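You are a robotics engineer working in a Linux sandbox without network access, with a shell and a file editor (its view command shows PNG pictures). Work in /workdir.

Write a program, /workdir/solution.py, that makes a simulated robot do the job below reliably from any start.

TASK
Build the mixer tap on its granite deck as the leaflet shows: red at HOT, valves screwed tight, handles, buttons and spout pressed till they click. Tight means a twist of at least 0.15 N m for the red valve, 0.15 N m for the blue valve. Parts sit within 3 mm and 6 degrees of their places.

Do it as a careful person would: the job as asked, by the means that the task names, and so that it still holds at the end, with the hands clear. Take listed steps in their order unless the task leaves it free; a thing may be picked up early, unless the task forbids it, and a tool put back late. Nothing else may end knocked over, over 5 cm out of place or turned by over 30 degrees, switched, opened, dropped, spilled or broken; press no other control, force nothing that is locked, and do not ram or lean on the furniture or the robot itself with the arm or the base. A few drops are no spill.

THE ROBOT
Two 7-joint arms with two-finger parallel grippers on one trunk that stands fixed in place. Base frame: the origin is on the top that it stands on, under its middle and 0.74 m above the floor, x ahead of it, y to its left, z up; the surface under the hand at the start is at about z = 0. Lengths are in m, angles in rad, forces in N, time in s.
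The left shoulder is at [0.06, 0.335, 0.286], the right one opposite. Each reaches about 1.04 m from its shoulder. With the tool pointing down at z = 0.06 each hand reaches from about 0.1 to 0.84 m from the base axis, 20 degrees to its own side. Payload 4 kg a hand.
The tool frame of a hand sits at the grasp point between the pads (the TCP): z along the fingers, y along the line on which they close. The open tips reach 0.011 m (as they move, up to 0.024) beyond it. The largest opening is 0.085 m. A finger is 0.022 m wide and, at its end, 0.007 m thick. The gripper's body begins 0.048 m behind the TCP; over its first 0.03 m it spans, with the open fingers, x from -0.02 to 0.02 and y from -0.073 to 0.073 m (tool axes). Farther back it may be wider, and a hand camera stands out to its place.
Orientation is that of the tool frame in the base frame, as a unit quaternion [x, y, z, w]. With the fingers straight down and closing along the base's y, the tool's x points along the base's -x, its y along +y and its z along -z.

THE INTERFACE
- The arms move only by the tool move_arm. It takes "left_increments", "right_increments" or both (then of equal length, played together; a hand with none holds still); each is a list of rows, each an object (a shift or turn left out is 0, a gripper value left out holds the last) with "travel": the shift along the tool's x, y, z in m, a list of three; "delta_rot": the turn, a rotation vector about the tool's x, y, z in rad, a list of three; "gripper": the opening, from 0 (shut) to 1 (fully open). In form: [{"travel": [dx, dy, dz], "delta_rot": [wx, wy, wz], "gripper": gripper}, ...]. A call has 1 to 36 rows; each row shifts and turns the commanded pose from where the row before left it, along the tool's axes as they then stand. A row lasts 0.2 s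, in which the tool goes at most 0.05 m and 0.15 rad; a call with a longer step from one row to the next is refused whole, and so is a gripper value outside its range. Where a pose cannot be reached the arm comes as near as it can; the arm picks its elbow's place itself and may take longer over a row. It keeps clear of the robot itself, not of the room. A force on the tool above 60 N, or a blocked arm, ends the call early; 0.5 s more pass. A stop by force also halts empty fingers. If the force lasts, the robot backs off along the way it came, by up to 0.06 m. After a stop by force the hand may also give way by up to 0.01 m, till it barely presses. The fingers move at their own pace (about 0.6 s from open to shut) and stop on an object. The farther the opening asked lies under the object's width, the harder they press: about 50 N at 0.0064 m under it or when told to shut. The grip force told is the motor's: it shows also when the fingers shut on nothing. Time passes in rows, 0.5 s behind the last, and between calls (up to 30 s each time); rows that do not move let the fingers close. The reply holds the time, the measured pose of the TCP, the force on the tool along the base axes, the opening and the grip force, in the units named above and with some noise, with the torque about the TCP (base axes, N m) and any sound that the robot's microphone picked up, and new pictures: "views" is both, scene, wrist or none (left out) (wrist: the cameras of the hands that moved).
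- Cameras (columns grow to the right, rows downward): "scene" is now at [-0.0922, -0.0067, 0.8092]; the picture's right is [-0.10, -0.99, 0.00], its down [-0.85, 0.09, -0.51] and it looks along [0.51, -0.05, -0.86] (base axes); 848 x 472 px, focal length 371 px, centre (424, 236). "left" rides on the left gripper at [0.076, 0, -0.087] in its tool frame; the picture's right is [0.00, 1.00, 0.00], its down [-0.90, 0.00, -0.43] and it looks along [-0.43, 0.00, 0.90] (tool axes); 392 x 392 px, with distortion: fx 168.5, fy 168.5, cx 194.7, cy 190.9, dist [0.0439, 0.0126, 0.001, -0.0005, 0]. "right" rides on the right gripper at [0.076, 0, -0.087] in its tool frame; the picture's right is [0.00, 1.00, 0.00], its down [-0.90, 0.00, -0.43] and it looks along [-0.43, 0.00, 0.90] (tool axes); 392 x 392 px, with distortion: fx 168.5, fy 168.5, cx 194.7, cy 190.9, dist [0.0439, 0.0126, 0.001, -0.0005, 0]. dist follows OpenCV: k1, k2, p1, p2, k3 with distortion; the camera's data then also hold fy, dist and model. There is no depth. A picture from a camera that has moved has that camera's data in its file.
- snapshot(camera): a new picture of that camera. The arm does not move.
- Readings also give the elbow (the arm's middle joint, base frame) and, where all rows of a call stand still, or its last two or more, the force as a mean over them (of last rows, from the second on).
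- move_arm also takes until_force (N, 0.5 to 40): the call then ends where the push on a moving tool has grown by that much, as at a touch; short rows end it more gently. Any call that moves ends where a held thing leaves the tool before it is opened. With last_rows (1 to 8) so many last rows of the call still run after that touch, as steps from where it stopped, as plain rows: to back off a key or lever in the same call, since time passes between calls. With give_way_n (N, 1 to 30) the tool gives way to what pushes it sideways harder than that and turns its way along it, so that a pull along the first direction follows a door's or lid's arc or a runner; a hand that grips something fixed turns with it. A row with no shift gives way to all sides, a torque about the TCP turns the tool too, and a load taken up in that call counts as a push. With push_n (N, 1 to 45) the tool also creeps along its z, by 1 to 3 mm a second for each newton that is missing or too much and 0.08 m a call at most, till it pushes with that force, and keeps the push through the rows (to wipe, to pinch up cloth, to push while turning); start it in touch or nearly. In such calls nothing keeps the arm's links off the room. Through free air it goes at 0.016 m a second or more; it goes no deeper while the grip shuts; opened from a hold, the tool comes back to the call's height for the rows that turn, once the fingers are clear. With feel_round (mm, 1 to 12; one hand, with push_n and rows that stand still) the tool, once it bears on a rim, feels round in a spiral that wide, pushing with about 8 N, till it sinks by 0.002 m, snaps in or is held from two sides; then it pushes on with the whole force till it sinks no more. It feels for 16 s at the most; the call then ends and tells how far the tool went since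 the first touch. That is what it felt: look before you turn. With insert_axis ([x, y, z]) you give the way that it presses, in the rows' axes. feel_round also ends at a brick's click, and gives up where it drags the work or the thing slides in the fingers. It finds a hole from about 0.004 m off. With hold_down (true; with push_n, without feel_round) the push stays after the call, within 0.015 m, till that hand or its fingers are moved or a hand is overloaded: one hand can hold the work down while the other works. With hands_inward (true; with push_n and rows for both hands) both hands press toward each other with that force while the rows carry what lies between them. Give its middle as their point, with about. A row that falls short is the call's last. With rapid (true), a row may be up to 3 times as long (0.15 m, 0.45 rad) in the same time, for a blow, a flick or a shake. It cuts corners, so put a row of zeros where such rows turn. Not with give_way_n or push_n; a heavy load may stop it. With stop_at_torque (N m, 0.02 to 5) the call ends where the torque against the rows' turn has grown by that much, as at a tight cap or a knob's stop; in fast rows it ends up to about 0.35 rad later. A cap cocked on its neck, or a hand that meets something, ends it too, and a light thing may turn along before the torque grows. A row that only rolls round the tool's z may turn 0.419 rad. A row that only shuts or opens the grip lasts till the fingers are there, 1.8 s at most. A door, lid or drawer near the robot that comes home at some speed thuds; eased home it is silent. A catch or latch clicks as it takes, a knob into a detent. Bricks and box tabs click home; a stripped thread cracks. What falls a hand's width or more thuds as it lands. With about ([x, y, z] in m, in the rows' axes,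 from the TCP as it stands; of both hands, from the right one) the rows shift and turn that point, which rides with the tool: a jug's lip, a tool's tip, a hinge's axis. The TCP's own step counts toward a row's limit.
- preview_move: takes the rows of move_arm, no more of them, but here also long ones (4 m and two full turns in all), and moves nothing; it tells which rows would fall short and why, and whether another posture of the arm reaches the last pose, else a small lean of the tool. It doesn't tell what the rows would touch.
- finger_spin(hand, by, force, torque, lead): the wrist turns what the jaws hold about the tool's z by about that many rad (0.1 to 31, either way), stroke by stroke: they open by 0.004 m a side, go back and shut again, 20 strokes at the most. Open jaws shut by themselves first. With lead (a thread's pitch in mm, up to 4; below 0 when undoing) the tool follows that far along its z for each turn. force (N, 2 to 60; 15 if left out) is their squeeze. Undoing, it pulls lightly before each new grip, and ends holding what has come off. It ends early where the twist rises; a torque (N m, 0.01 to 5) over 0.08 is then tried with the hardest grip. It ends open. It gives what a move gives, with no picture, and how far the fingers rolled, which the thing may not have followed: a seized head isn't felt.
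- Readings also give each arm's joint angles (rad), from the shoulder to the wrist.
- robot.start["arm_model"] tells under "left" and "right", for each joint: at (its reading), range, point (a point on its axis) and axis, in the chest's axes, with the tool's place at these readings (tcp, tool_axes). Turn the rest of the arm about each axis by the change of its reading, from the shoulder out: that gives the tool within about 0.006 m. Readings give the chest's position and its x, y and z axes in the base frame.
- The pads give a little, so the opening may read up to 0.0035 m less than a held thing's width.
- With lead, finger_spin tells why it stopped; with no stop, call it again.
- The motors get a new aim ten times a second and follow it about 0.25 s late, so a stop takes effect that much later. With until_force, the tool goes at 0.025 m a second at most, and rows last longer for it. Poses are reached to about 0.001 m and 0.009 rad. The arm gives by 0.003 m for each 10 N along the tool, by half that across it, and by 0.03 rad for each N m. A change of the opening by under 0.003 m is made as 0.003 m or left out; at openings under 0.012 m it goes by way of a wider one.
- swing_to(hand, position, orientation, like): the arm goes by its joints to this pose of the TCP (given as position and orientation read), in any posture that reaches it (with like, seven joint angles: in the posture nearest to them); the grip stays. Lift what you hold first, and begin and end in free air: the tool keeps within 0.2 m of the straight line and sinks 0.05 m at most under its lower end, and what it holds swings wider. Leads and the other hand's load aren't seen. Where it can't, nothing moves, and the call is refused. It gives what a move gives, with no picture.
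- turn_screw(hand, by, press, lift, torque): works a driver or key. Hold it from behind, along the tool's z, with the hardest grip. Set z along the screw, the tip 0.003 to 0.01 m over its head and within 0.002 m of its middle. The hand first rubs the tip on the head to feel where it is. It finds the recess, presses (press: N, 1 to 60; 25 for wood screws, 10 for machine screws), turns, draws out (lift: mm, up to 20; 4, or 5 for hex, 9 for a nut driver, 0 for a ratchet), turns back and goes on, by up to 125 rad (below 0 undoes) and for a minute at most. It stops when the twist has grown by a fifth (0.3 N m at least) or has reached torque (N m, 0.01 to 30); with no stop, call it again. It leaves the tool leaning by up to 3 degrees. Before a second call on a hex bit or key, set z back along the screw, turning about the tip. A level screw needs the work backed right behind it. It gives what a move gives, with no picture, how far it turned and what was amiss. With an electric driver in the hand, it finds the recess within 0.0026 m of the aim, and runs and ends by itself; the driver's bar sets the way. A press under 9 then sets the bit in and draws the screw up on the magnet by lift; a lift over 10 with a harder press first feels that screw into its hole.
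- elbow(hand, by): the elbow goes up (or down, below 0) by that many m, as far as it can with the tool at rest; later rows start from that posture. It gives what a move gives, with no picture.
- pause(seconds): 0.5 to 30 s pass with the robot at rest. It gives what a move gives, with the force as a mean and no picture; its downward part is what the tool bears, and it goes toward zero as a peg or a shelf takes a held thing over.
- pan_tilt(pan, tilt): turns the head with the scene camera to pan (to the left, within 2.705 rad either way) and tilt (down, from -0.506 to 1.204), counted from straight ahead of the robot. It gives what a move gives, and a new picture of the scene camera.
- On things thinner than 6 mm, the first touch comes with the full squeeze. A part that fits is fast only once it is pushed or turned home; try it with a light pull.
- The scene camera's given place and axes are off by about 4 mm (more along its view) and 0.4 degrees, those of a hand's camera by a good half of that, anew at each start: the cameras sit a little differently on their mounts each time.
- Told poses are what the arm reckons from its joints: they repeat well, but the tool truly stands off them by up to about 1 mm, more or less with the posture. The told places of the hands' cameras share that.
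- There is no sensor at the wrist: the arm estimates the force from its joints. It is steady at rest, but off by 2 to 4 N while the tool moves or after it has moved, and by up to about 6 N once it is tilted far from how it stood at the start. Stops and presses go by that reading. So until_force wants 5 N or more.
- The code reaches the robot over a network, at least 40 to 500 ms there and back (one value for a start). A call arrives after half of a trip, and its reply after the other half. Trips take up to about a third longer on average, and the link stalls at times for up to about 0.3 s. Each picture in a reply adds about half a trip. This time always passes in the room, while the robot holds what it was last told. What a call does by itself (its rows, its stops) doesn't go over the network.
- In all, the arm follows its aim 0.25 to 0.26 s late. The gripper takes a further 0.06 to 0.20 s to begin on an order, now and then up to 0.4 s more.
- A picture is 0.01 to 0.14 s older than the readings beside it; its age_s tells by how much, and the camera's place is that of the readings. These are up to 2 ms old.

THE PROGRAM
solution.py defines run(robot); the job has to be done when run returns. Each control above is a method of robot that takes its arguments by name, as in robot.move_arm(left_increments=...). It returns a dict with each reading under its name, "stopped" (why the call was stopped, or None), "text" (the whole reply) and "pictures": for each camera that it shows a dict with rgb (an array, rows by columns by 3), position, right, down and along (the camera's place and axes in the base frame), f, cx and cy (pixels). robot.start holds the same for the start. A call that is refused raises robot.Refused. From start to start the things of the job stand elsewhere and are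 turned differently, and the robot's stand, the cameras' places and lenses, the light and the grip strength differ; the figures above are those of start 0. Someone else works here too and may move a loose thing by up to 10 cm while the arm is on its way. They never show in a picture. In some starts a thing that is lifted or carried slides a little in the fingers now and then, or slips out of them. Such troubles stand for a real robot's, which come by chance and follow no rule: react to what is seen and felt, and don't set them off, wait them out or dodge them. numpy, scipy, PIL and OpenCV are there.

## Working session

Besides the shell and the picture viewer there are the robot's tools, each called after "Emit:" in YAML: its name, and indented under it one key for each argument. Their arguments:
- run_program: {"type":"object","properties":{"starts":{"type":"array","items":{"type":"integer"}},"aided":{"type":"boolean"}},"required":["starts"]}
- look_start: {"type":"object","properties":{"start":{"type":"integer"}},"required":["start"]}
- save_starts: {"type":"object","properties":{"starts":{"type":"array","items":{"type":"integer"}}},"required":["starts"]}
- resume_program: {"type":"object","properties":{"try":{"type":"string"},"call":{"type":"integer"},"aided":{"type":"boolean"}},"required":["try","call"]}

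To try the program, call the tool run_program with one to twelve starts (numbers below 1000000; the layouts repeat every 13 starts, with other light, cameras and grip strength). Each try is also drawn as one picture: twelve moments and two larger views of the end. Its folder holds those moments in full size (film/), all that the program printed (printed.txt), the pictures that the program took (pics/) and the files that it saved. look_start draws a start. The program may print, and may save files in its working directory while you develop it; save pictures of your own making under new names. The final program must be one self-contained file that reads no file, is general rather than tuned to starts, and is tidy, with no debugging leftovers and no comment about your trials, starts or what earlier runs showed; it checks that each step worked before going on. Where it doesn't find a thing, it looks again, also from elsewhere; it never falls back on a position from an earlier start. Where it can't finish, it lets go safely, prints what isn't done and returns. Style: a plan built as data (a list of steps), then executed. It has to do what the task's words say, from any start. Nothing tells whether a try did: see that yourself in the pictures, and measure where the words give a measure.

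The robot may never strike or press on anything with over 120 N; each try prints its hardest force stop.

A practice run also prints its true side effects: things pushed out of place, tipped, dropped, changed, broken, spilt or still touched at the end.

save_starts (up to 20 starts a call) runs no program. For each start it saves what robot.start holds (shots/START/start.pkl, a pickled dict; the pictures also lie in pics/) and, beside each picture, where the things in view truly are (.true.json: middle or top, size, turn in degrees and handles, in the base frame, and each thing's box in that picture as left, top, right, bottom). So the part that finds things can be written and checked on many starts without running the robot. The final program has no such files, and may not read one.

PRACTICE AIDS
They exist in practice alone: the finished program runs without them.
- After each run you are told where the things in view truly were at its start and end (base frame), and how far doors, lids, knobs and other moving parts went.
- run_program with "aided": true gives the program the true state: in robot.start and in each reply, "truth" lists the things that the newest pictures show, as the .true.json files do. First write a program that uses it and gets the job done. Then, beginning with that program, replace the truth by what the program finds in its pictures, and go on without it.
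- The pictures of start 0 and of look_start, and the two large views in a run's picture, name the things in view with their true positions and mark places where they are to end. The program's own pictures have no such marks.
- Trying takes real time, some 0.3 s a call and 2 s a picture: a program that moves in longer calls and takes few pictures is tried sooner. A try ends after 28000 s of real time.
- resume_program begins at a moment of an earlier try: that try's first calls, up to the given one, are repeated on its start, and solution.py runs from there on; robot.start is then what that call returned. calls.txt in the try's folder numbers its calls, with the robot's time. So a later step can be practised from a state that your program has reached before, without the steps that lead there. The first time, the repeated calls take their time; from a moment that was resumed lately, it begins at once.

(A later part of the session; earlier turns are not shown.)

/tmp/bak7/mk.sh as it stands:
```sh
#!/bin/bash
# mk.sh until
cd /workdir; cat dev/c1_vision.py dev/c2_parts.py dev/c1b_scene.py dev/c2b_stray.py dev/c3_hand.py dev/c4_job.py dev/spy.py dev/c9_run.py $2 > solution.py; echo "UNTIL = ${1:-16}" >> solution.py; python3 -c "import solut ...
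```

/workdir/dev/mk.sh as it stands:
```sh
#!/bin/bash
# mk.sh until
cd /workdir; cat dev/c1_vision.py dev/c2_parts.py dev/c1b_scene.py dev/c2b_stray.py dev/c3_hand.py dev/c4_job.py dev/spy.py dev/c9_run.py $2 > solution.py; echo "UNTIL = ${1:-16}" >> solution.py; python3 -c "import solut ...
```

Emit:
run_program:
  starts: [108,109,110,113,114,115]
  aided: true

```text
start 108: the program crashed; ended at 1 s after 1 calls; force stops 0; side effects: none; picture: runs/044_start108/film.png
truly, at the start (base frame, m): granite tap deck middle [0.429, -0.1, 0.062], turned 137.0 degrees; cover plate middle [0.739, -0.392, 0.022], turned -135.0 degrees; flat rosette middle [0.726, -0.22, 0.014], turned 135.0 degrees; bell shroud middle [0.387, 0.129, 0.024], turned 135.0 degrees; spline sleeve middle [0.339, 0.177, 0.017], turned 135.0 degrees; flat rosette middle [0.673, -0.273, 0.014], turned 135.0 degrees; bell shroud middle [0.338, 0.079, 0.024], turned 135.0 degrees; spline sleeve middle [0.297, 0.134, 0.017], turned 135.0 degrees; tall spout collar middle [0.623, -0.339, 0.024], turned 135.0 degrees; spout bush middle [0.598, -0.413, 0.014], turned 135.0 degrees; red valve middle [0.722, -0.318, 0.04], turned 135.0 degrees; cross handle middle [0.279, 0.032, 0.026], turned 135.0 degrees; red button middle [0.251, 0.18, 0.018], turned 135.0 degrees; blue valve middle [0.771, -0.269, 0.04], turned 135.0 degrees; cross handle middle [0.223, -0.025, 0.026], turned 135.0 degrees; blue button middle [0.291, 0.221, 0.018], turned 135.0 degrees
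truly, at the end (base frame, m): granite tap deck middle [0.429, -0.1, 0.062], turned 137.0 degrees; cover plate middle [0.739, -0.392, 0.022], turned -135.0 degrees; flat rosette middle [0.726, -0.22, 0.014], turned 135.0 degrees; bell shroud middle [0.387, 0.129, 0.024], turned 135.0 degrees; spline sleeve middle [0.339, 0.177, 0.017], turned 135.0 degrees; flat rosette middle [0.673, -0.273, 0.014], turned 135.0 degrees; bell shroud middle [0.338, 0.079, 0.024], turned 135.0 degrees; spline sleeve middle [0.297, 0.134, 0.017], turned 135.0 degrees; tall spout collar middle [0.623, -0.339, 0.024], turned 135.0 degrees; spout bush middle [0.598, -0.413, 0.014], turned 135.0 degrees; red valve middle [0.722, -0.318, 0.04], turned 135.0 degrees; cross handle middle [0.279, 0.032, 0.026], turned 135.0 degrees; red button middle [0.251, 0.18, 0.018], turned 135.0 degrees; blue valve middle [0.771, -0.269, 0.04], turned 135.0 degrees; cross handle middle [0.223, -0.025, 0.026], turned 135.0 degrees; blue button middle [0.291, 0.221, 0.018], turned 135.0 degrees
~~~~~~~^^
  File "solution.py", line 1244, in park
    self.move(self.at_least(self.aim, 0.38))
    ~~~~~~~~~^^^^^^^^^^^^^^^^^^^^^^^^^^^^^^^
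  File "solution.py", line 1139, in move
    return self.play(rows, **options)
           ~~~~~~~~~^^^^^^^^^^^^^^^^^
  File "solution.py", line 1123, in play
    self.read(self.robot.move_arm(**{f"{self.side}_increments": batch},
              ~~~~~~~~~~~~~~~~~~~^^^^^^^^^^^^^^^^^^^^^^^^^^^^^^^^^^^^^^
                                  views="none" if rows else views, **options))
                                  ^^^^^^^^^^^^^^^^^^^^^^^^^^^^^^^^^^^^^^^^^^^
  File "solution.py", line 2218, in call
    self.note(self.n, L['t'], h[0].upper(), name if name != 'move_arm' else len(rows), opts or '', g or '', np.array(L[h + '_position']) * 1000,
    ~~~~~~~~~^^^^^^^^^^^^^^^^^^^^^^^^^^^^^^^^^^^^^^^^^^^^^^^^^^^^^^^^^^^^^^^^^^^^^^^^^^^^^^^^^^^^^^^^^^^^^^^^^^^^^^^^^^^^^^^^^^^^^^^^^^^^^^^^^^^
              'yaw', round(np.degrees(yaw_of(R)), 1), 'tilt', R[:2, 2] * 1000, 'F', L[h + '_ft_force'], 'T', L[h + '_wrist_torque'], 'w', L[h + '_grip_width'], L[h + '_finger_force'],
              ^^^^^^^^^^^^^^^^^^^^^^^^^^^^^^^^^^^^^^^^^^^^^^^^^^^^^^^^^^^^^^^^^^^^^^^^^^^^^^^^^^^^^^^^^^^^^^^^^^^^^^^^^^^^^^^^^^^^^^^^^^^^^^^^^^^^^^^^^^^^^^^^^^^^^^^^^^^^^^^^^^^^^^^^^
              'J7', round(L[h + '_joint angles'][6], 1), f'pic{len(self.log)}' if r.get('pictures') else '', '\n      >> ' + ' | '.join(extra) if extra else '')
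              ^^^^^^^^^^^^^^^^^^^^^^^^^^^^^^^^^^^^^^^^^^^^^^^^^^^^^^^^^^^^^^^^^^^^^^^^^^^^^^^^^^^^^^^^^^^^^^^^^^^^^^^^^^^^^^^^^^^^^^^^^^^^^^^^^^^^^^^^^^^^^^^^^^
  File "solution.py", line 2197, in note
    print(*a, file=self.trace, flush=True)
    ~~~~~^^^^^^^^^^^^^^^^^^^^^^^^^^^^^^^^^
TypeError: print() got an unexpected keyword argument 'file'

During handling of the above exception, another exception occurred:

Traceback (most recent call last):
  File "solution.py", line 2332, in run
    note(traceback.format_exc())
    ~~~~^^^^^^^^^^^^^^^^^^^^^^^^
  File "solution.py", line 2231, in note
    SPY.note(*a)
    ~~~~~~~~^^^^
  File "solution.py", line 2197, in note
    print(*a, file=self.trace, flush=True)
    ~~~~~^^^^^^^^^^^^^^^^^^^^^^^^^^^^^^^^^
TypeError: print() got an unexpected keyword argument 'file'

start 109: the program crashed; ended at 1 s after 1 calls; force stops 0; side effects: none; picture: runs/044_start109/film.png
truly, at the start (base frame, m): granite tap deck middle [0.475, 0.1, 0.062], turned 97.0 degrees; cover plate middle [0.478, -0.293, 0.022], turned -174.0 degrees; flat rosette middle [0.576, -0.151, 0.014], turned 96.0 degrees; bell shroud middle [0.565, 0.317, 0.024], turned 90.0 degrees; spline sleeve middle [0.565, 0.385, 0.017], turned 90.0 degrees; flat rosette middle [0.501, -0.159, 0.014], turned 96.0 degrees; bell shroud middle [0.495, 0.317, 0.024], turned 90.0 degrees; spline sleeve middle [0.505, 0.385, 0.017], turned 90.0 degrees; tall spout collar middle [0.421, -0.179, 0.024], turned 96.0 degrees; spout bush middle [0.355, -0.221, 0.014], turned 96.0 degrees; red valve middle [0.511, -0.224, 0.04], turned 96.0 degrees; cross handle middle [0.42, 0.325, 0.026], turned 90.0 degrees; red button middle [0.505, 0.45, 0.018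], turned 90.0 degrees; blue valve middle [0.581, -0.217, 0.04], turned 96.0 degrees; cross handle middle [0.34, 0.325, 0.026], turned 90.0 degrees; blue button middle [0.562, 0.45, 0.018], turned 90.0 degrees
truly, at the end (base frame, m): granite tap deck middle [0.475, 0.1, 0.062], turned 97.0 degrees; cover plate middle [0.478, -0.293, 0.022], turned -174.0 degrees; flat rosette middle [0.576, -0.151, 0.014], turned 96.0 degrees; bell shroud middle [0.565, 0.317, 0.024], turned 90.0 degrees; spline sleeve middle [0.565, 0.385, 0.017], turned 90.0 degrees; flat rosette middle [0.501, -0.159, 0.014], turned 96.0 degrees; bell shroud middle [0.495, 0.317, 0.024], turned 90.0 degrees; spline sleeve middle [0.505, 0.385, 0.017], turned 90.0 degrees; tall spout collar middle [0.421, -0.179, 0.024], turned 96.0 degrees; spout bush middle [0.355, -0.221, 0.014], turned 96.0 degrees; red valve middle [0.511, -0.224, 0.04], turned 96.0 degrees; cross handle middle [0.42, 0.325, 0.026], turned 90.0 degrees; red button middle [0.505, 0.45, 0.018], turned 90.0 degrees; blue valve middle [0.581, -0.217, 0.04], turned 96.0 degrees; cross handle middle [0.34, 0.325, 0.026], turned 90.0 degrees; blue button middle [0.562, 0.45, 0.018], turned 90.0 degrees
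~~~~~~~^^
  File "solution.py", line 1244, in park
    self.move(self.at_least(self.aim, 0.38))
    ~~~~~~~~~^^^^^^^^^^^^^^^^^^^^^^^^^^^^^^^
  File "solution.py", line 1139, in move
    return self.play(rows, **options)
           ~~~~~~~~~^^^^^^^^^^^^^^^^^
  File "solution.py", line 1123, in play
    self.read(self.robot.move_arm(**{f"{self.side}_increments": batch},
              ~~~~~~~~~~~~~~~~~~~^^^^^^^^^^^^^^^^^^^^^^^^^^^^^^^^^^^^^^
                                  views="none" if rows else views, **options))
                                  ^^^^^^^^^^^^^^^^^^^^^^^^^^^^^^^^^^^^^^^^^^^
  File "solution.py", line 2218, in call
    self.note(self.n, L['t'], h[0].upper(), name if name != 'move_arm' else len(rows), opts or '', g or '', np.array(L[h + '_position']) * 1000,
    ~~~~~~~~~^^^^^^^^^^^^^^^^^^^^^^^^^^^^^^^^^^^^^^^^^^^^^^^^^^^^^^^^^^^^^^^^^^^^^^^^^^^^^^^^^^^^^^^^^^^^^^^^^^^^^^^^^^^^^^^^^^^^^^^^^^^^^^^^^^^
              'yaw', round(np.degrees(yaw_of(R)), 1), 'tilt', R[:2, 2] * 1000, 'F', L[h + '_ft_force'], 'T', L[h + '_wrist_torque'], 'w', L[h + '_grip_width'], L[h + '_finger_force'],
              ^^^^^^^^^^^^^^^^^^^^^^^^^^^^^^^^^^^^^^^^^^^^^^^^^^^^^^^^^^^^^^^^^^^^^^^^^^^^^^^^^^^^^^^^^^^^^^^^^^^^^^^^^^^^^^^^^^^^^^^^^^^^^^^^^^^^^^^^^^^^^^^^^^^^^^^^^^^^^^^^^^^^^^^^^
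              'J7', round(L[h + '_joint angles'][6], 1), f'pic{len(self.log)}' if r.get('pictures') else '', '\n      >> ' + ' | '.join(extra) if extra else '')
              ^^^^^^^^^^^^^^^^^^^^^^^^^^^^^^^^^^^^^^^^^^^^^^^^^^^^^^^^^^^^^^^^^^^^^^^^^^^^^^^^^^^^^^^^^^^^^^^^^^^^^^^^^^^^^^^^^^^^^^^^^^^^^^^^^^^^^^^^^^^^^^^^^^
  File "solution.py", line 2197, in note
    print(*a, file=self.trace, flush=True)
    ~~~~~^^^^^^^^^^^^^^^^^^^^^^^^^^^^^^^^^
TypeError: print() got an unexpected keyword argument 'file'

During handling of the above exception, another exception occurred:

Traceback (most recent call last):
  File "solution.py", line 2332, in run
    note(traceback.format_exc())
    ~~~~^^^^^^^^^^^^^^^^^^^^^^^^
  File "solution.py", line 2231, in note
    SPY.note(*a)
    ~~~~~~~~^^^^
  File "solution.py", line 2197, in note
    print(*a, file=self.trace, flush=True)
    ~~~~~^^^^^^^^^^^^^^^^^^^^^^^^^^^^^^^^^
TypeError: print() got an unexpected keyword argument 'file'

start 110: the program crashed; ended at 1 s after 1 calls; force stops 0; side effects: none; picture: runs/044_start110/film.png
truly, at the start (base frame, m): granite tap deck middle [0.377, -0.071, 0.062], turned 128.0 degrees; cover plate middle [0.653, -0.28, 0.022], turned -133.0 degrees; flat rosette middle [0.633, -0.109, 0.014], turned 137.0 degrees; bell shroud middle [0.333, 0.176, 0.024], turned 124.0 degrees; spline sleeve middle [0.295, 0.232, 0.017], turned 124.0 degrees; flat rosette middle [0.582, -0.164, 0.014], turned 137.0 degrees; bell shroud middle [0.275, 0.136, 0.024], turned 124.0 degrees; spline sleeve middle [0.245, 0.198, 0.017], turned 124.0 degrees; tall spout collar middle [0.534, -0.231, 0.024], turned 137.0 degrees; spout bush middle [0.512, -0.307, 0.014], turned 137.0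 degrees; red valve middle [0.632, -0.206, 0.04], turned 137.0 degrees; cross handle middle [0.208, 0.101, 0.026], turned 124.0 degrees; red button middle [0.208, 0.252, 0.018], turned 124.0 degrees; blue valve middle [0.68, -0.155, 0.04], turned 137.0 degrees; cross handle middle [0.142, 0.056, 0.026], turned 124.0 degrees; blue button middle [0.256, 0.284, 0.018], turned 124.0 degrees
truly, at the end (base frame, m): granite tap deck middle [0.377, -0.071, 0.062], turned 128.0 degrees; cover plate middle [0.653, -0.28, 0.022], turned -133.0 degrees; flat rosette middle [0.633, -0.109, 0.014], turned 137.0 degrees; bell shroud middle [0.333, 0.176, 0.024], turned 124.0 degrees; spline sleeve middle [0.295, 0.232, 0.017], turned 124.0 degrees; flat rosette middle [0.582, -0.164, 0.014], turned 137.0 degrees; bell shroud middle [0.275, 0.136, 0.024], turned 124.0 degrees; spline sleeve middle [0.245, 0.198, 0.017], turned 124.0 degrees; tall spout collar middle [0.534, -0.231, 0.024], turned 137.0 degrees; spout bush middle [0.512, -0.307, 0.014], turned 137.0 degrees; red valve middle [0.632, -0.206, 0.04], turned 137.0 degrees; cross handle middle [0.208, 0.101, 0.026], turned 124.0 degrees; red button middle [0.208, 0.252, 0.018], turned 124.0 degrees; blue valve middle [0.68, -0.155, 0.04], turned 137.0 degrees; cross handle middle [0.142, 0.056, 0.026], turned 124.0 degrees; blue button middle [0.256, 0.284, 0.018], turned 124.0 degrees
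~~~~~~~^^
  File "solution.py", line 1244, in park
    self.move(self.at_least(self.aim, 0.38))
    ~~~~~~~~~^^^^^^^^^^^^^^^^^^^^^^^^^^^^^^^
  File "solution.py", line 1139, in move
    return self.play(rows, **options)
           ~~~~~~~~~^^^^^^^^^^^^^^^^^
  File "solution.py", line 1123, in play
    self.read(self.robot.move_arm(**{f"{self.side}_increments": batch},
              ~~~~~~~~~~~~~~~~~~~^^^^^^^^^^^^^^^^^^^^^^^^^^^^^^^^^^^^^^
                                  views="none" if rows else views, **options))
                                  ^^^^^^^^^^^^^^^^^^^^^^^^^^^^^^^^^^^^^^^^^^^
  File "solution.py", line 2218, in call
    self.note(self.n, L['t'], h[0].upper(), name if name != 'move_arm' else len(rows), opts or '', g or '', np.array(L[h + '_position']) * 1000,
    ~~~~~~~~~^^^^^^^^^^^^^^^^^^^^^^^^^^^^^^^^^^^^^^^^^^^^^^^^^^^^^^^^^^^^^^^^^^^^^^^^^^^^^^^^^^^^^^^^^^^^^^^^^^^^^^^^^^^^^^^^^^^^^^^^^^^^^^^^^^^
              'yaw', round(np.degrees(yaw_of(R)), 1), 'tilt', R[:2, 2] * 1000, 'F', L[h + '_ft_force'], 'T', L[h + '_wrist_torque'], 'w', L[h + '_grip_width'], L[h + '_finger_force'],
              ^^^^^^^^^^^^^^^^^^^^^^^^^^^^^^^^^^^^^^^^^^^^^^^^^^^^^^^^^^^^^^^^^^^^^^^^^^^^^^^^^^^^^^^^^^^^^^^^^^^^^^^^^^^^^^^^^^^^^^^^^^^^^^^^^^^^^^^^^^^^^^^^^^^^^^^^^^^^^^^^^^^^^^^^^
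              'J7', round(L[h + '_joint angles'][6], 1), f'pic{len(self.log)}' if r.get('pictures') else '', '\n      >> ' + ' | '.join(extra) if extra else '')
              ^^^^^^^^^^^^^^^^^^^^^^^^^^^^^^^^^^^^^^^^^^^^^^^^^^^^^^^^^^^^^^^^^^^^^^^^^^^^^^^^^^^^^^^^^^^^^^^^^^^^^^^^^^^^^^^^^^^^^^^^^^^^^^^^^^^^^^^^^^^^^^^^^^
  File "solution.py", line 2197, in note
    print(*a, file=self.trace, flush=True)
    ~~~~~^^^^^^^^^^^^^^^^^^^^^^^^^^^^^^^^^
TypeError: print() got an unexpected keyword argument 'file'

During handling of the above exception, another exception occurred:

Traceback (most recent call last):
  File "solution.py", line 2332, in run
    note(traceback.format_exc())
    ~~~~^^^^^^^^^^^^^^^^^^^^^^^^
  File "solution.py", line 2231, in note
    SPY.note(*a)
    ~~~~~~~~^^^^
  File "solution.py", line 2197, in note
    print(*a, file=self.trace, flush=True)
    ~~~~~^^^^^^^^^^^^^^^^^^^^^^^^^^^^^^^^^
TypeError: print() got an unexpected keyword argument 'file'

start 113: the program crashed; ended at 1 s after 1 calls; force stops 0; side effects: none; picture: runs/044_start113/film.png
truly, at the start (base frame, m): granite tap deck middle [0.452, -0.141, 0.062], turned 128.0 degrees; cover plate middle [0.722, -0.363, 0.022], turned -133.0 degrees; flat rosette middle [0.701, -0.191, 0.014], turned 137.0 degrees; bell shroud middle [0.387, 0.129, 0.024], turned 135.0 degrees; spline sleeve middle [0.339, 0.177, 0.017], turned 135.0 degrees; flat rosette middle [0.651, -0.247, 0.014], turned 137.0 degrees; bell shroud middle [0.338, 0.079, 0.024], turned 135.0 degrees; spline sleeve middle [0.297, 0.134, 0.017], turned 135.0 degrees; tall spout collar middle [0.603, -0.315, 0.024], turned 137.0 degrees; spout bush middle [0.582, -0.39, 0.014], turned 137.0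 degrees; red valve middle [0.701, -0.289, 0.04], turned 137.0 degrees; cross handle middle [0.279, 0.032, 0.026], turned 135.0 degrees; red button middle [0.251, 0.18, 0.018], turned 135.0 degrees; blue valve middle [0.749, -0.238, 0.04], turned 137.0 degrees; cross handle middle [0.223, -0.025, 0.026], turned 135.0 degrees; blue button middle [0.291, 0.221, 0.018], turned 135.0 degrees
truly, at the end (base frame, m): granite tap deck middle [0.452, -0.141, 0.062], turned 128.0 degrees; cover plate middle [0.722, -0.363, 0.022], turned -133.0 degrees; flat rosette middle [0.701, -0.191, 0.014], turned 137.0 degrees; bell shroud middle [0.387, 0.129, 0.024], turned 135.0 degrees; spline sleeve middle [0.339, 0.177, 0.017], turned 135.0 degrees; flat rosette middle [0.651, -0.247, 0.014], turned 137.0 degrees; bell shroud middle [0.338, 0.079, 0.024], turned 135.0 degrees; spline sleeve middle [0.297, 0.134, 0.017], turned 135.0 degrees; tall spout collar middle [0.603, -0.315, 0.024], turned 137.0 degrees; spout bush middle [0.582, -0.39, 0.014], turned 137.0 degrees; red valve middle [0.701, -0.289, 0.04], turned 137.0 degrees; cross handle middle [0.279, 0.032, 0.026], turned 135.0 degrees; red button middle [0.251, 0.18, 0.018], turned 135.0 degrees; blue valve middle [0.749, -0.238, 0.04], turned 137.0 degrees; cross handle middle [0.223, -0.025, 0.026], turned 135.0 degrees; blue button middle [0.291, 0.221, 0.018], turned 135.0 degrees
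~~~~~~~^^
  File "solution.py", line 1244, in park
    self.move(self.at_least(self.aim, 0.38))
    ~~~~~~~~~^^^^^^^^^^^^^^^^^^^^^^^^^^^^^^^
  File "solution.py", line 1139, in move
    return self.play(rows, **options)
           ~~~~~~~~~^^^^^^^^^^^^^^^^^
  File "solution.py", line 1123, in play
    self.read(self.robot.move_arm(**{f"{self.side}_increments": batch},
              ~~~~~~~~~~~~~~~~~~~^^^^^^^^^^^^^^^^^^^^^^^^^^^^^^^^^^^^^^
                                  views="none" if rows else views, **options))
                                  ^^^^^^^^^^^^^^^^^^^^^^^^^^^^^^^^^^^^^^^^^^^
  File "solution.py", line 2218, in call
    self.note(self.n, L['t'], h[0].upper(), name if name != 'move_arm' else len(rows), opts or '', g or '', np.array(L[h + '_position']) * 1000,
    ~~~~~~~~~^^^^^^^^^^^^^^^^^^^^^^^^^^^^^^^^^^^^^^^^^^^^^^^^^^^^^^^^^^^^^^^^^^^^^^^^^^^^^^^^^^^^^^^^^^^^^^^^^^^^^^^^^^^^^^^^^^^^^^^^^^^^^^^^^^^
              'yaw', round(np.degrees(yaw_of(R)), 1), 'tilt', R[:2, 2] * 1000, 'F', L[h + '_ft_force'], 'T', L[h + '_wrist_torque'], 'w', L[h + '_grip_width'], L[h + '_finger_force'],
              ^^^^^^^^^^^^^^^^^^^^^^^^^^^^^^^^^^^^^^^^^^^^^^^^^^^^^^^^^^^^^^^^^^^^^^^^^^^^^^^^^^^^^^^^^^^^^^^^^^^^^^^^^^^^^^^^^^^^^^^^^^^^^^^^^^^^^^^^^^^^^^^^^^^^^^^^^^^^^^^^^^^^^^^^^
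              'J7', round(L[h + '_joint angles'][6], 1), f'pic{len(self.log)}' if r.get('pictures') else '', '\n      >> ' + ' | '.join(extra) if extra else '')
              ^^^^^^^^^^^^^^^^^^^^^^^^^^^^^^^^^^^^^^^^^^^^^^^^^^^^^^^^^^^^^^^^^^^^^^^^^^^^^^^^^^^^^^^^^^^^^^^^^^^^^^^^^^^^^^^^^^^^^^^^^^^^^^^^^^^^^^^^^^^^^^^^^^
  File "solution.py", line 2197, in note
    print(*a, file=self.trace, flush=True)
    ~~~~~^^^^^^^^^^^^^^^^^^^^^^^^^^^^^^^^^
TypeError: print() got an unexpected keyword argument 'file'

During handling of the above exception, another exception occurred:

Traceback (most recent call last):
  File "solution.py", line 2332, in run
    note(traceback.format_exc())
    ~~~~^^^^^^^^^^^^^^^^^^^^^^^^
  File "solution.py", line 2231, in note
    SPY.note(*a)
    ~~~~~~~~^^^^
  File "solution.py", line 2197, in note
    print(*a, file=self.trace, flush=True)
    ~~~~~^^^^^^^^^^^^^^^^^^^^^^^^^^^^^^^^^
TypeError: print() got an unexpected keyword argument 'file'

start 114: the program crashed; ended at 1 s after 1 calls; force stops 0; side effects: none; picture: runs/044_start114/film.png
truly, at the start (base frame, m): granite tap deck middle [0.475, 0.042, 0.062], turned 93.0 degrees; cover plate middle [0.505, -0.333, 0.022], turned 176.0 degrees; flat rosette middle [0.626, -0.211, 0.014], turned 86.0 degrees; bell shroud middle [0.614, 0.273, 0.024], turned 89.0 degrees; spline sleeve middle [0.616, 0.341, 0.017], turned 89.0 degrees; flat rosette middle [0.552, -0.205, 0.014], turned 86.0 degrees; bell shroud middle [0.544, 0.275, 0.024], turned 89.0 degrees; spline sleeve middle [0.556, 0.342, 0.017], turned 89.0 degrees; tall spout collar middle [0.469, -0.21, 0.024], turned 86.0 degrees; spout bush middle [0.397, -0.239, 0.014], turned 86.0 degrees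; red valve middle [0.55, -0.271, 0.04], turned 86.0 degrees; cross handle middle [0.469, 0.285, 0.026], turned 89.0 degrees; red button middle [0.557, 0.407, 0.018], turned 89.0 degrees; blue valve middle [0.619, -0.276, 0.04], turned 86.0 degrees; cross handle middle [0.389, 0.287, 0.026], turned 89.0 degrees; blue button middle [0.614, 0.406, 0.018], turned 89.0 degrees
truly, at the end (base frame, m): granite tap deck middle [0.475, 0.042, 0.062], turned 93.0 degrees; cover plate middle [0.505, -0.333, 0.022], turned 176.0 degrees; flat rosette middle [0.626, -0.211, 0.014], turned 86.0 degrees; bell shroud middle [0.614, 0.273, 0.024], turned 89.0 degrees; spline sleeve middle [0.616, 0.341, 0.017], turned 89.0 degrees; flat rosette middle [0.552, -0.205, 0.014], turned 86.0 degrees; bell shroud middle [0.544, 0.275, 0.024], turned 89.0 degrees; spline sleeve middle [0.556, 0.342, 0.017], turned 89.0 degrees; tall spout collar middle [0.469, -0.21, 0.024], turned 86.0 degrees; spout bush middle [0.397, -0.239, 0.014], turned 86.0 degrees; red valve middle [0.55, -0.271, 0.04], turned 86.0 degrees; cross handle middle [0.469, 0.285, 0.026], turned 89.0 degrees; red button middle [0.557, 0.407, 0.018], turned 89.0 degrees; blue valve middle [0.619, -0.276, 0.04], turned 86.0 degrees; cross handle middle [0.389, 0.287, 0.026], turned 89.0 degrees; blue button middle [0.614, 0.406, 0.018], turned 89.0 degrees
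~~~~~~~^^
  File "solution.py", line 1244, in park
    self.move(self.at_least(self.aim, 0.38))
    ~~~~~~~~~^^^^^^^^^^^^^^^^^^^^^^^^^^^^^^^
  File "solution.py", line 1139, in move
    return self.play(rows, **options)
           ~~~~~~~~~^^^^^^^^^^^^^^^^^
  File "solution.py", line 1123, in play
    self.read(self.robot.move_arm(**{f"{self.side}_increments": batch},
              ~~~~~~~~~~~~~~~~~~~^^^^^^^^^^^^^^^^^^^^^^^^^^^^^^^^^^^^^^
                                  views="none" if rows else views, **options))
                                  ^^^^^^^^^^^^^^^^^^^^^^^^^^^^^^^^^^^^^^^^^^^
  File "solution.py", line 2218, in call
    self.note(self.n, L['t'], h[0].upper(), name if name != 'move_arm' else len(rows), opts or '', g or '', np.array(L[h + '_position']) * 1000,
    ~~~~~~~~~^^^^^^^^^^^^^^^^^^^^^^^^^^^^^^^^^^^^^^^^^^^^^^^^^^^^^^^^^^^^^^^^^^^^^^^^^^^^^^^^^^^^^^^^^^^^^^^^^^^^^^^^^^^^^^^^^^^^^^^^^^^^^^^^^^^
              'yaw', round(np.degrees(yaw_of(R)), 1), 'tilt', R[:2, 2] * 1000, 'F', L[h + '_ft_force'], 'T', L[h + '_wrist_torque'], 'w', L[h + '_grip_width'], L[h + '_finger_force'],
              ^^^^^^^^^^^^^^^^^^^^^^^^^^^^^^^^^^^^^^^^^^^^^^^^^^^^^^^^^^^^^^^^^^^^^^^^^^^^^^^^^^^^^^^^^^^^^^^^^^^^^^^^^^^^^^^^^^^^^^^^^^^^^^^^^^^^^^^^^^^^^^^^^^^^^^^^^^^^^^^^^^^^^^^^^
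              'J7', round(L[h + '_joint angles'][6], 1), f'pic{len(self.log)}' if r.get('pictures') else '', '\n      >> ' + ' | '.join(extra) if extra else '')
              ^^^^^^^^^^^^^^^^^^^^^^^^^^^^^^^^^^^^^^^^^^^^^^^^^^^^^^^^^^^^^^^^^^^^^^^^^^^^^^^^^^^^^^^^^^^^^^^^^^^^^^^^^^^^^^^^^^^^^^^^^^^^^^^^^^^^^^^^^^^^^^^^^^
  File "solution.py", line 2197, in note
    print(*a, file=self.trace, flush=True)
    ~~~~~^^^^^^^^^^^^^^^^^^^^^^^^^^^^^^^^^
TypeError: print() got an unexpected keyword argument 'file'

During handling of the above exception, another exception occurred:

Traceback (most recent call last):
  File "solution.py", line 2332, in run
    note(traceback.format_exc())
    ~~~~^^^^^^^^^^^^^^^^^^^^^^^^
  File "solution.py", line 2231, in note
    SPY.note(*a)
    ~~~~~~~~^^^^
  File "solution.py", line 2197, in note
    print(*a, file=self.trace, flush=True)
    ~~~~~^^^^^^^^^^^^^^^^^^^^^^^^^^^^^^^^^
TypeError: print() got an unexpected keyword argument 'file'

start 115: the program crashed; ended at 1 s after 1 calls; force stops 0; side effects: none; picture: runs/044_start115/film.png
truly, at the start (base frame, m): granite tap deck middle [0.484, -0.128, 0.062], turned 128.0 degrees; cover plate middle [0.692, -0.405, 0.022], turned -137.0 degrees; flat rosette middle [0.684, -0.232, 0.014], turned 133.0 degrees; bell shroud middle [0.387, 0.058, 0.024], turned 135.0 degrees; spline sleeve middle [0.339, 0.106, 0.017], turned 135.0 degrees; flat rosette middle [0.629, -0.284, 0.014], turned 133.0 degrees; bell shroud middle [0.338, 0.009, 0.024], turned 135.0 degrees; spline sleeve middle [0.297, 0.064, 0.017], turned 135.0 degrees; tall spout collar middle [0.577, -0.348, 0.024], turned 133.0 degrees; spout bush middle [0.551, -0.422, 0.014], turned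 133.0 degrees; red valve middle [0.677, -0.33, 0.04], turned 133.0 degrees; cross handle middle [0.279, -0.039, 0.026], turned 135.0 degrees; red button middle [0.251, 0.11, 0.018], turned 135.0 degrees; blue valve middle [0.728, -0.282, 0.04], turned 133.0 degrees; cross handle middle [0.223, -0.095, 0.026], turned 135.0 degrees; blue button middle [0.291, 0.15, 0.018], turned 135.0 degrees
truly, at the end (base frame, m): granite tap deck middle [0.484, -0.128, 0.062], turned 128.0 degrees; cover plate middle [0.692, -0.405, 0.022], turned -137.0 degrees; flat rosette middle [0.684, -0.232, 0.014], turned 133.0 degrees; bell shroud middle [0.387, 0.058, 0.024], turned 135.0 degrees; spline sleeve middle [0.339, 0.106, 0.017], turned 135.0 degrees; flat rosette middle [0.629, -0.284, 0.014], turned 133.0 degrees; bell shroud middle [0.338, 0.009, 0.024], turned 135.0 degrees; spline sleeve middle [0.297, 0.064, 0.017], turned 135.0 degrees; tall spout collar middle [0.577, -0.348, 0.024], turned 133.0 degrees; spout bush middle [0.551, -0.422, 0.014], turned 133.0 degrees; red valve middle [0.677, -0.33, 0.04], turned 133.0 degrees; cross handle middle [0.279, -0.039, 0.026], turned 135.0 degrees; red button middle [0.251, 0.11, 0.018], turned 135.0 degrees; blue valve middle [0.728, -0.282, 0.04], turned 133.0 degrees; cross handle middle [0.223, -0.095, 0.026], turned 135.0 degrees; blue button middle [0.291, 0.15, 0.018], turned 135.0 degrees
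~~~~~~~^^
  File "solution.py", line 1244, in park
    self.move(self.at_least(self.aim, 0.38))
    ~~~~~~~~~^^^^^^^^^^^^^^^^^^^^^^^^^^^^^^^
  File "solution.py", line 1139, in move
    return self.play(rows, **options)
           ~~~~~~~~~^^^^^^^^^^^^^^^^^
  File "solution.py", line 1123, in play
    self.read(self.robot.move_arm(**{f"{self.side}_increments": batch},
              ~~~~~~~~~~~~~~~~~~~^^^^^^^^^^^^^^^^^^^^^^^^^^^^^^^^^^^^^^
                                  views="none" if rows else views, **options))
                                  ^^^^^^^^^^^^^^^^^^^^^^^^^^^^^^^^^^^^^^^^^^^
  File "solution.py", line 2218, in call
    self.note(self.n, L['t'], h[0].upper(), name if name != 'move_arm' else len(rows), opts or '', g or '', np.array(L[h + '_position']) * 1000,
    ~~~~~~~~~^^^^^^^^^^^^^^^^^^^^^^^^^^^^^^^^^^^^^^^^^^^^^^^^^^^^^^^^^^^^^^^^^^^^^^^^^^^^^^^^^^^^^^^^^^^^^^^^^^^^^^^^^^^^^^^^^^^^^^^^^^^^^^^^^^^
              'yaw', round(np.degrees(yaw_of(R)), 1), 'tilt', R[:2, 2] * 1000, 'F', L[h + '_ft_force'], 'T', L[h + '_wrist_torque'], 'w', L[h + '_grip_width'], L[h + '_finger_force'],
              ^^^^^^^^^^^^^^^^^^^^^^^^^^^^^^^^^^^^^^^^^^^^^^^^^^^^^^^^^^^^^^^^^^^^^^^^^^^^^^^^^^^^^^^^^^^^^^^^^^^^^^^^^^^^^^^^^^^^^^^^^^^^^^^^^^^^^^^^^^^^^^^^^^^^^^^^^^^^^^^^^^^^^^^^^
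              'J7', round(L[h + '_joint angles'][6], 1), f'pic{len(self.log)}' if r.get('pictures') else '', '\n      >> ' + ' | '.join(extra) if extra else '')
              ^^^^^^^^^^^^^^^^^^^^^^^^^^^^^^^^^^^^^^^^^^^^^^^^^^^^^^^^^^^^^^^^^^^^^^^^^^^^^^^^^^^^^^^^^^^^^^^^^^^^^^^^^^^^^^^^^^^^^^^^^^^^^^^^^^^^^^^^^^^^^^^^^^
  File "solution.py", line 2197, in note
    print(*a, file=self.trace, flush=True)
    ~~~~~^^^^^^^^^^^^^^^^^^^^^^^^^^^^^^^^^
TypeError: print() got an unexpected keyword argument 'file'

During handling of the above exception, another exception occurred:

Traceback (most recent call last):
  File "solution.py", line 2332, in run
    note(traceback.format_exc())
    ~~~~^^^^^^^^^^^^^^^^^^^^^^^^
  File "solution.py", line 2231, in note
    SPY.note(*a)
    ~~~~~~~~^^^^
  File "solution.py", line 2197, in note
    print(*a, file=self.trace, flush=True)
    ~~~~~^^^^^^^^^^^^^^^^^^^^^^^^^^^^^^^^^
TypeError: print() got an unexpected keyword argument 'file'
```

```bash
cd /workdir; cat >> dev/spy.py <<'E'


_print = print


def print(*a, **k):
    if k or not str(a[0]).startswith('Setback'):
        _print(*a, **k)
E
dev/mk.sh 16 dev/x7.py; python3 -c "
import solution,sys
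solution.print('Setback x'); solution.print('ok',file=sys.stdout,flush=True); solution.print('fine')"; rm -rf runs/044_*/pics
```

```text
ok
fine
```

Emit:
run_program:
  starts: [108,109,110,113,114,115]
  aided: true

```text
start 108: the program ran to its end; ended at 3823 s after 2956 calls; force stops 0; side effects: none; picture: runs/045_start108/film.png
truly, at the start (base frame, m): granite tap deck middle [0.429, -0.1, 0.062], turned 137.0 degrees; cover plate middle [0.739, -0.392, 0.022], turned -135.0 degrees; flat rosette middle [0.726, -0.22, 0.014], turned 135.0 degrees; bell shroud middle [0.387, 0.129, 0.024], turned 135.0 degrees; spline sleeve middle [0.339, 0.177, 0.017], turned 135.0 degrees; flat rosette middle [0.673, -0.273, 0.014], turned 135.0 degrees; bell shroud middle [0.338, 0.079, 0.024], turned 135.0 degrees; spline sleeve middle [0.297, 0.134, 0.017], turned 135.0 degrees; tall spout collar middle [0.623, -0.339, 0.024], turned 135.0 degrees; spout bush middle [0.598, -0.413, 0.014], turned 135.0 degrees; red valve middle [0.722, -0.318, 0.04], turned 135.0 degrees; cross handle middle [0.279, 0.032, 0.026], turned 135.0 degrees; red button middle [0.251, 0.18, 0.018], turned 135.0 degrees; blue valve middle [0.771, -0.269, 0.04], turned 135.0 degrees; cross handle middle [0.223, -0.025, 0.026], turned 135.0 degrees; blue button middle [0.291, 0.221, 0.018], turned 135.0 degrees
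truly, at the end (base frame, m): granite tap deck middle [0.429, -0.1, 0.062], turned 137.0 degrees; cover plate middle [0.43, -0.099, 0.078], turned 138.0 degrees; flat rosette middle [0.496, -0.16, 0.088], turned 77.0 degrees; bell shroud middle [0.496, -0.16, 0.108], turned 47.0 degrees; flat rosette middle [0.363, -0.038, 0.088], turned 108.0 degrees; bell shroud middle [0.363, -0.039, 0.108], turned 138.0 degrees; tall spout collar middle [0.623, -0.339, 0.024], turned 135.0 degrees; spout bush middle [0.587, -0.39, 0.014], turned 128.0 degrees; cross handle middle [0.279, 0.032, 0.026], turned 135.0 degrees; red button middle [0.251, 0.18, 0.018], turned 135.0 degrees; cross handle middle [0.223, -0.025, 0.026], turned 135.0 degrees; blue button middle [0.291, 0.221, 0.018], turned 135.0 degrees; swan neck spout middle [0.16, 0.082, 0.091], turned 135.0 degrees; mixer tap leaflet middle [0.257, -0.285, 0.133], turned 136.0 degrees
truly, parts that move: small carcass door turns from 0 (shut) to 100 (open) degrees: 0 at the start, 0 to 0 on the way, 0 at the end
ry_out(step)
    ~~~~~~~~~~~~~^^^^^^
  File "solution.py", line 2162, in carry_out
    self.persist(step, self.fit, step)
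    ~~~~~~~~~~~~^^^^^^^^^^^^^^^^^^^^^^
  File "solution.py", line 2149, in persist
    raise Stuck(f"{aim}, after {TRIES} tries")
<run_path>.Stuck: sleeve (cold), after 14 tries

start 109: the program ran to its end; ended at 1225 s after 625 calls; force stops 0; side effects: none; picture: runs/045_start109/film.png
truly, at the start (base frame, m): granite tap deck middle [0.475, 0.1, 0.062], turned 97.0 degrees; cover plate middle [0.478, -0.293, 0.022], turned -174.0 degrees; flat rosette middle [0.576, -0.151, 0.014], turned 96.0 degrees; bell shroud middle [0.565, 0.317, 0.024], turned 90.0 degrees; spline sleeve middle [0.565, 0.385, 0.017], turned 90.0 degrees; flat rosette middle [0.501, -0.159, 0.014], turned 96.0 degrees; bell shroud middle [0.495, 0.317, 0.024], turned 90.0 degrees; spline sleeve middle [0.505, 0.385, 0.017], turned 90.0 degrees; tall spout collar middle [0.421, -0.179, 0.024], turned 96.0 degrees; spout bush middle [0.355, -0.221, 0.014], turned 96.0 degrees; red valve middle [0.511, -0.224, 0.04], turned 96.0 degrees; cross handle middle [0.42, 0.325, 0.026], turned 90.0 degrees; red button middle [0.505, 0.45, 0.018], turned 90.0 degrees; blue valve middle [0.581, -0.217, 0.04], turned 96.0 degrees; cross handle middle [0.34, 0.325, 0.026], turned 90.0 degrees; blue button middle [0.562, 0.45, 0.018], turned 90.0 degrees
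truly, at the end (base frame, m): granite tap deck middle [0.475, 0.1, 0.062], turned 97.0 degrees; cover plate middle [0.475, 0.1, 0.078], turned -83.0 degrees; flat rosette middle [0.486, 0.01, 0.088], turned 163.0 degrees; bell shroud middle [0.485, 0.011, 0.108], turned 7.0 degrees; flat rosette middle [0.465, 0.19, 0.088], turned 157.0 degrees; bell shroud middle [0.464, 0.19, 0.108], turned 37.0 degrees; tall spout collar middle [0.475, 0.1, 0.098], turned 67.0 degrees; spout bush middle [0.475, 0.1, 0.118], turned 61.0 degrees; cross handle middle [0.486, 0.01, 0.14], turned 97.0 degrees; red button middle [0.486, 0.01, 0.159], turned 7.0 degrees; cross handle middle [0.464, 0.189, 0.14], turned 7.0 degrees; blue button middle [0.464, 0.189, 0.159], turned -124.0 degrees; swan neck spout middle [0.517, 0.105, 0.184], turned 97.0 degrees; handle board middle [0.45, 0.386, 0.016], turned 91.0 degrees

start 110: the program ran to its end; ended at 2104 s after 880 calls; force stops 0; side effects: mixer spout is still touched; picture: runs/045_start110/film.png
truly, at the start (base frame, m): granite tap deck middle [0.377, -0.071, 0.062], turned 128.0 degrees; cover plate middle [0.653, -0.28, 0.022], turned -133.0 degrees; flat rosette middle [0.633, -0.109, 0.014], turned 137.0 degrees; bell shroud middle [0.333, 0.176, 0.024], turned 124.0 degrees; spline sleeve middle [0.295, 0.232, 0.017], turned 124.0 degrees; flat rosette middle [0.582, -0.164, 0.014], turned 137.0 degrees; bell shroud middle [0.275, 0.136, 0.024], turned 124.0 degrees; spline sleeve middle [0.245, 0.198, 0.017], turned 124.0 degrees; tall spout collar middle [0.534, -0.231, 0.024], turned 137.0 degrees; spout bush middle [0.512, -0.307, 0.014], turned 137.0 degrees; red valve middle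 [0.632, -0.206, 0.04], turned 137.0 degrees; cross handle middle [0.208, 0.101, 0.026], turned 124.0 degrees; red button middle [0.208, 0.252, 0.018], turned 124.0 degrees; blue valve middle [0.68, -0.155, 0.04], turned 137.0 degrees; cross handle middle [0.142, 0.056, 0.026], turned 124.0 degrees; blue button middle [0.256, 0.284, 0.018], turned 124.0 degrees
truly, at the end (base frame, m): granite tap deck middle [0.377, -0.071, 0.062], turned 128.0 degrees; cover plate middle [0.377, -0.07, 0.078], turned -51.0 degrees; flat rosette middle [0.433, -0.141, 0.088], turned 98.0 degrees; bell shroud middle [0.433, -0.141, 0.108], turned 38.0 degrees; flat rosette middle [0.322, 0.0, 0.088], turned -156.0 degrees; bell shroud middle [0.322, 0.0, 0.108], turned 157.0 degrees; tall spout collar middle [0.377, -0.07, 0.098], turned -142.0 degrees; spout bush middle [0.377, -0.071, 0.118], turned -136.0 degrees; cross handle middle [0.433, -0.141, 0.14], turned 129.0 degrees; red button middle [0.433, -0.141, 0.159], turned -59.0 degrees; cross handle middle [0.322, 0.0, 0.14], turned 38.0 degrees; blue button middle [0.322, 0.0, 0.159], turned 159.0 degrees; swan neck spout middle [0.18, 0.344, 0.064], turned -11.0 degrees
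truly, parts that move: small carcass door turns from 0 (shut) to 100 (open) degrees: 0 at the start, 0 to 0 on the way, 0 at the end
tion.py", line 1886, in next_part
    self.recover(missing)
    ~~~~~~~~~~~~^^^^^^^^^
  File "solution.py", line 1688, in recover
    part = self.search(kind)
  File "solution.py", line 1682, in search
    raise Stuck(f"the {kind.name}: it is not found")
<run_path>.Stuck: the spout: it is not found

start 113: the program ran to its end; ended at 1247 s after 616 calls; force stops 0; side effects: none; picture: runs/045_start113/film.png
truly, at the start (base frame, m): granite tap deck middle [0.452, -0.141, 0.062], turned 128.0 degrees; cover plate middle [0.722, -0.363, 0.022], turned -133.0 degrees; flat rosette middle [0.701, -0.191, 0.014], turned 137.0 degrees; bell shroud middle [0.387, 0.129, 0.024], turned 135.0 degrees; spline sleeve middle [0.339, 0.177, 0.017], turned 135.0 degrees; flat rosette middle [0.651, -0.247, 0.014], turned 137.0 degrees; bell shroud middle [0.338, 0.079, 0.024], turned 135.0 degrees; spline sleeve middle [0.297, 0.134, 0.017], turned 135.0 degrees; tall spout collar middle [0.603, -0.315, 0.024], turned 137.0 degrees; spout bush middle [0.582, -0.39, 0.014], turned 137.0 degrees; red valve middle [0.701, -0.289, 0.04], turned 137.0 degrees; cross handle middle [0.279, 0.032, 0.026], turned 135.0 degrees; red button middle [0.251, 0.18, 0.018], turned 135.0 degrees; blue valve middle [0.749, -0.238, 0.04], turned 137.0 degrees; cross handle middle [0.223, -0.025, 0.026], turned 135.0 degrees; blue button middle [0.291, 0.221, 0.018], turned 135.0 degrees
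truly, at the end (base frame, m): granite tap deck middle [0.452, -0.141, 0.062], turned 128.0 degrees; cover plate middle [0.453, -0.141, 0.078], turned 128.0 degrees; flat rosette middle [0.507, -0.212, 0.088], turned 67.0 degrees; bell shroud middle [0.507, -0.212, 0.108], turned 37.0 degrees; flat rosette middle [0.397, -0.07, 0.088], turned -142.0 degrees; bell shroud middle [0.397, -0.07, 0.108], turned -172.0 degrees; spline sleeve middle [0.34, -0.014, 0.007], turned -163.0 degrees; tall spout collar middle [0.453, -0.141, 0.098], turned -96.0 degrees; spout bush middle [0.453, -0.141, 0.118], turned 127.0 degrees; cross handle middle [0.507, -0.212, 0.14], turned 38.0 degrees; red button middle [0.507, -0.212, 0.159], turned 2.0 degrees; cross handle middle [0.397, -0.07, 0.14], turned 127.0 degrees; blue button middle [0.397, -0.07, 0.159], turned 157.0 degrees; swan neck spout middle [0.486, -0.115, 0.184], turned 128.0 degrees; mixer tap leaflet middle [0.26, -0.292, 0.133], turned 134.0 degrees

start 114: the program ran to its end; ended at 4746 s after 1881 calls; force stops 0; side effects: none; picture: runs/045_start114/film.png
truly, at the start (base frame, m): granite tap deck middle [0.475, 0.042, 0.062], turned 93.0 degrees; cover plate middle [0.505, -0.333, 0.022], turned 176.0 degrees; flat rosette middle [0.626, -0.211, 0.014], turned 86.0 degrees; bell shroud middle [0.614, 0.273, 0.024], turned 89.0 degrees; spline sleeve middle [0.616, 0.341, 0.017], turned 89.0 degrees; flat rosette middle [0.552, -0.205, 0.014], turned 86.0 degrees; bell shroud middle [0.544, 0.275, 0.024], turned 89.0 degrees; spline sleeve middle [0.556, 0.342, 0.017], turned 89.0 degrees; tall spout collar middle [0.469, -0.21, 0.024], turned 86.0 degrees; spout bush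 middle [0.397, -0.239, 0.014], turned 86.0 degrees; red valve middle [0.55, -0.271, 0.04], turned 86.0 degrees; cross handle middle [0.469, 0.285, 0.026], turned 89.0 degrees; red button middle [0.557, 0.407, 0.018], turned 89.0 degrees; blue valve middle [0.619, -0.276, 0.04], turned 86.0 degrees; cross handle middle [0.389, 0.287, 0.026], turned 89.0 degrees; blue button middle [0.614, 0.406, 0.018], turned 89.0 degrees
truly, at the end (base frame, m): granite tap deck middle [0.475, 0.042, 0.062], turned 93.0 degrees; cover plate middle [0.476, 0.042, 0.078], turned -87.0 degrees; flat rosette middle [0.48, -0.048, 0.088], turned -176.0 degrees; bell shroud middle [0.48, -0.047, 0.108], turned 1.0 degrees; flat rosette middle [0.471, 0.133, 0.088], turned 151.0 degrees; bell shroud middle [0.471, 0.132, 0.108], turned 1.0 degrees; tall spout collar middle [0.475, 0.043, 0.098], turned -169.0 degrees; spout bush middle [0.476, 0.042, 0.118], turned 90.0 degrees; cross handle middle [0.479, -0.048, 0.14], turned 92.0 degrees; red button middle [0.479, -0.048, 0.159], turned 0.0 degrees; cross handle middle [0.471, 0.132, 0.14], turned 92.0 degrees; blue button middle [0.471, 0.132, 0.159], turned 1.0 degrees; swan neck spout middle [0.518, 0.045, 0.184], turned 93.0 degrees; handle board middle [0.5, 0.344, 0.016], turned 89.0 degrees
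truly, parts that move: small carcass door turns from 0 (shut) to 100 (open) degrees: 0 at the start, 0 to 0 on the way, 0 at the end

start 115: the program ran to its end; ended at 114 s after 58 calls; force stops 0; side effects: none; picture: runs/045_start115/film.png
truly, at the start (base frame, m): granite tap deck middle [0.484, -0.128, 0.062], turned 128.0 degrees; cover plate middle [0.692, -0.405, 0.022], turned -137.0 degrees; flat rosette middle [0.684, -0.232, 0.014], turned 133.0 degrees; bell shroud middle [0.387, 0.058, 0.024], turned 135.0 degrees; spline sleeve middle [0.339, 0.106, 0.017], turned 135.0 degrees; flat rosette middle [0.629, -0.284, 0.014], turned 133.0 degrees; bell shroud middle [0.338, 0.009, 0.024], turned 135.0 degrees; spline sleeve middle [0.297, 0.064, 0.017], turned 135.0 degrees; tall spout collar middle [0.577, -0.348, 0.024], turned 133.0 degrees; spout bush middle [0.551, -0.422, 0.014], turned 133.0 degrees; red valve middle [0.677, -0.33, 0.04], turned 133.0 degrees; cross handle middle [0.279, -0.039, 0.026], turned 135.0 degrees; red button middle [0.251, 0.11, 0.018], turned 135.0 degrees; blue valve middle [0.728, -0.282, 0.04], turned 133.0 degrees; cross handle middle [0.223, -0.095, 0.026], turned 135.0 degrees; blue button middle [0.291, 0.15, 0.018], turned 135.0 degrees
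truly, at the end (base frame, m): granite tap deck middle [0.484, -0.128, 0.062], turned 128.0 degrees; cover plate middle [0.601, -0.25, 0.017], turned -138.0 degrees; flat rosette middle [0.684, -0.232, 0.014], turned 133.0 degrees; bell shroud middle [0.387, 0.058, 0.024], turned 135.0 degrees; spline sleeve middle [0.339, 0.106, 0.017], turned 135.0 degrees; flat rosette middle [0.63, -0.283, 0.014], turned 132.0 degrees; bell shroud middle [0.338, 0.009, 0.024], turned 135.0 degrees; spline sleeve middle [0.297, 0.064, 0.017], turned 135.0 degrees; tall spout collar middle [0.577, -0.348, 0.024], turned 133.0 degrees; spout bush middle [0.551, -0.422, 0.014], turned 133.0 degrees; red valve middle [0.677, -0.33, 0.04], turned 133.0 degrees; cross handle middle [0.279, -0.039, 0.026], turned 135.0 degrees; red button middle [0.251, 0.11, 0.018], turned 135.0 degrees; blue valve middle [0.728, -0.282, 0.04], turned 133.0 degrees; cross handle middle [0.223, -0.095, 0.026], turned 135.0 degrees; blue button middle [0.291, 0.15, 0.018], turned 135.0 degrees
step)
    ~~~~~~~~~~~~~^^^^^^
  File "solution.py", line 2162, in carry_out
    self.persist(step, self.fit, step)
    ~~~~~~~~~~~~^^^^^^^^^^^^^^^^^^^^^^
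  File "solution.py", line 2149, in persist
    raise Stuck(f"{aim}, after {TRIES} tries")
<run_path>.Stuck: cover plate (middle), after 14 tries
```

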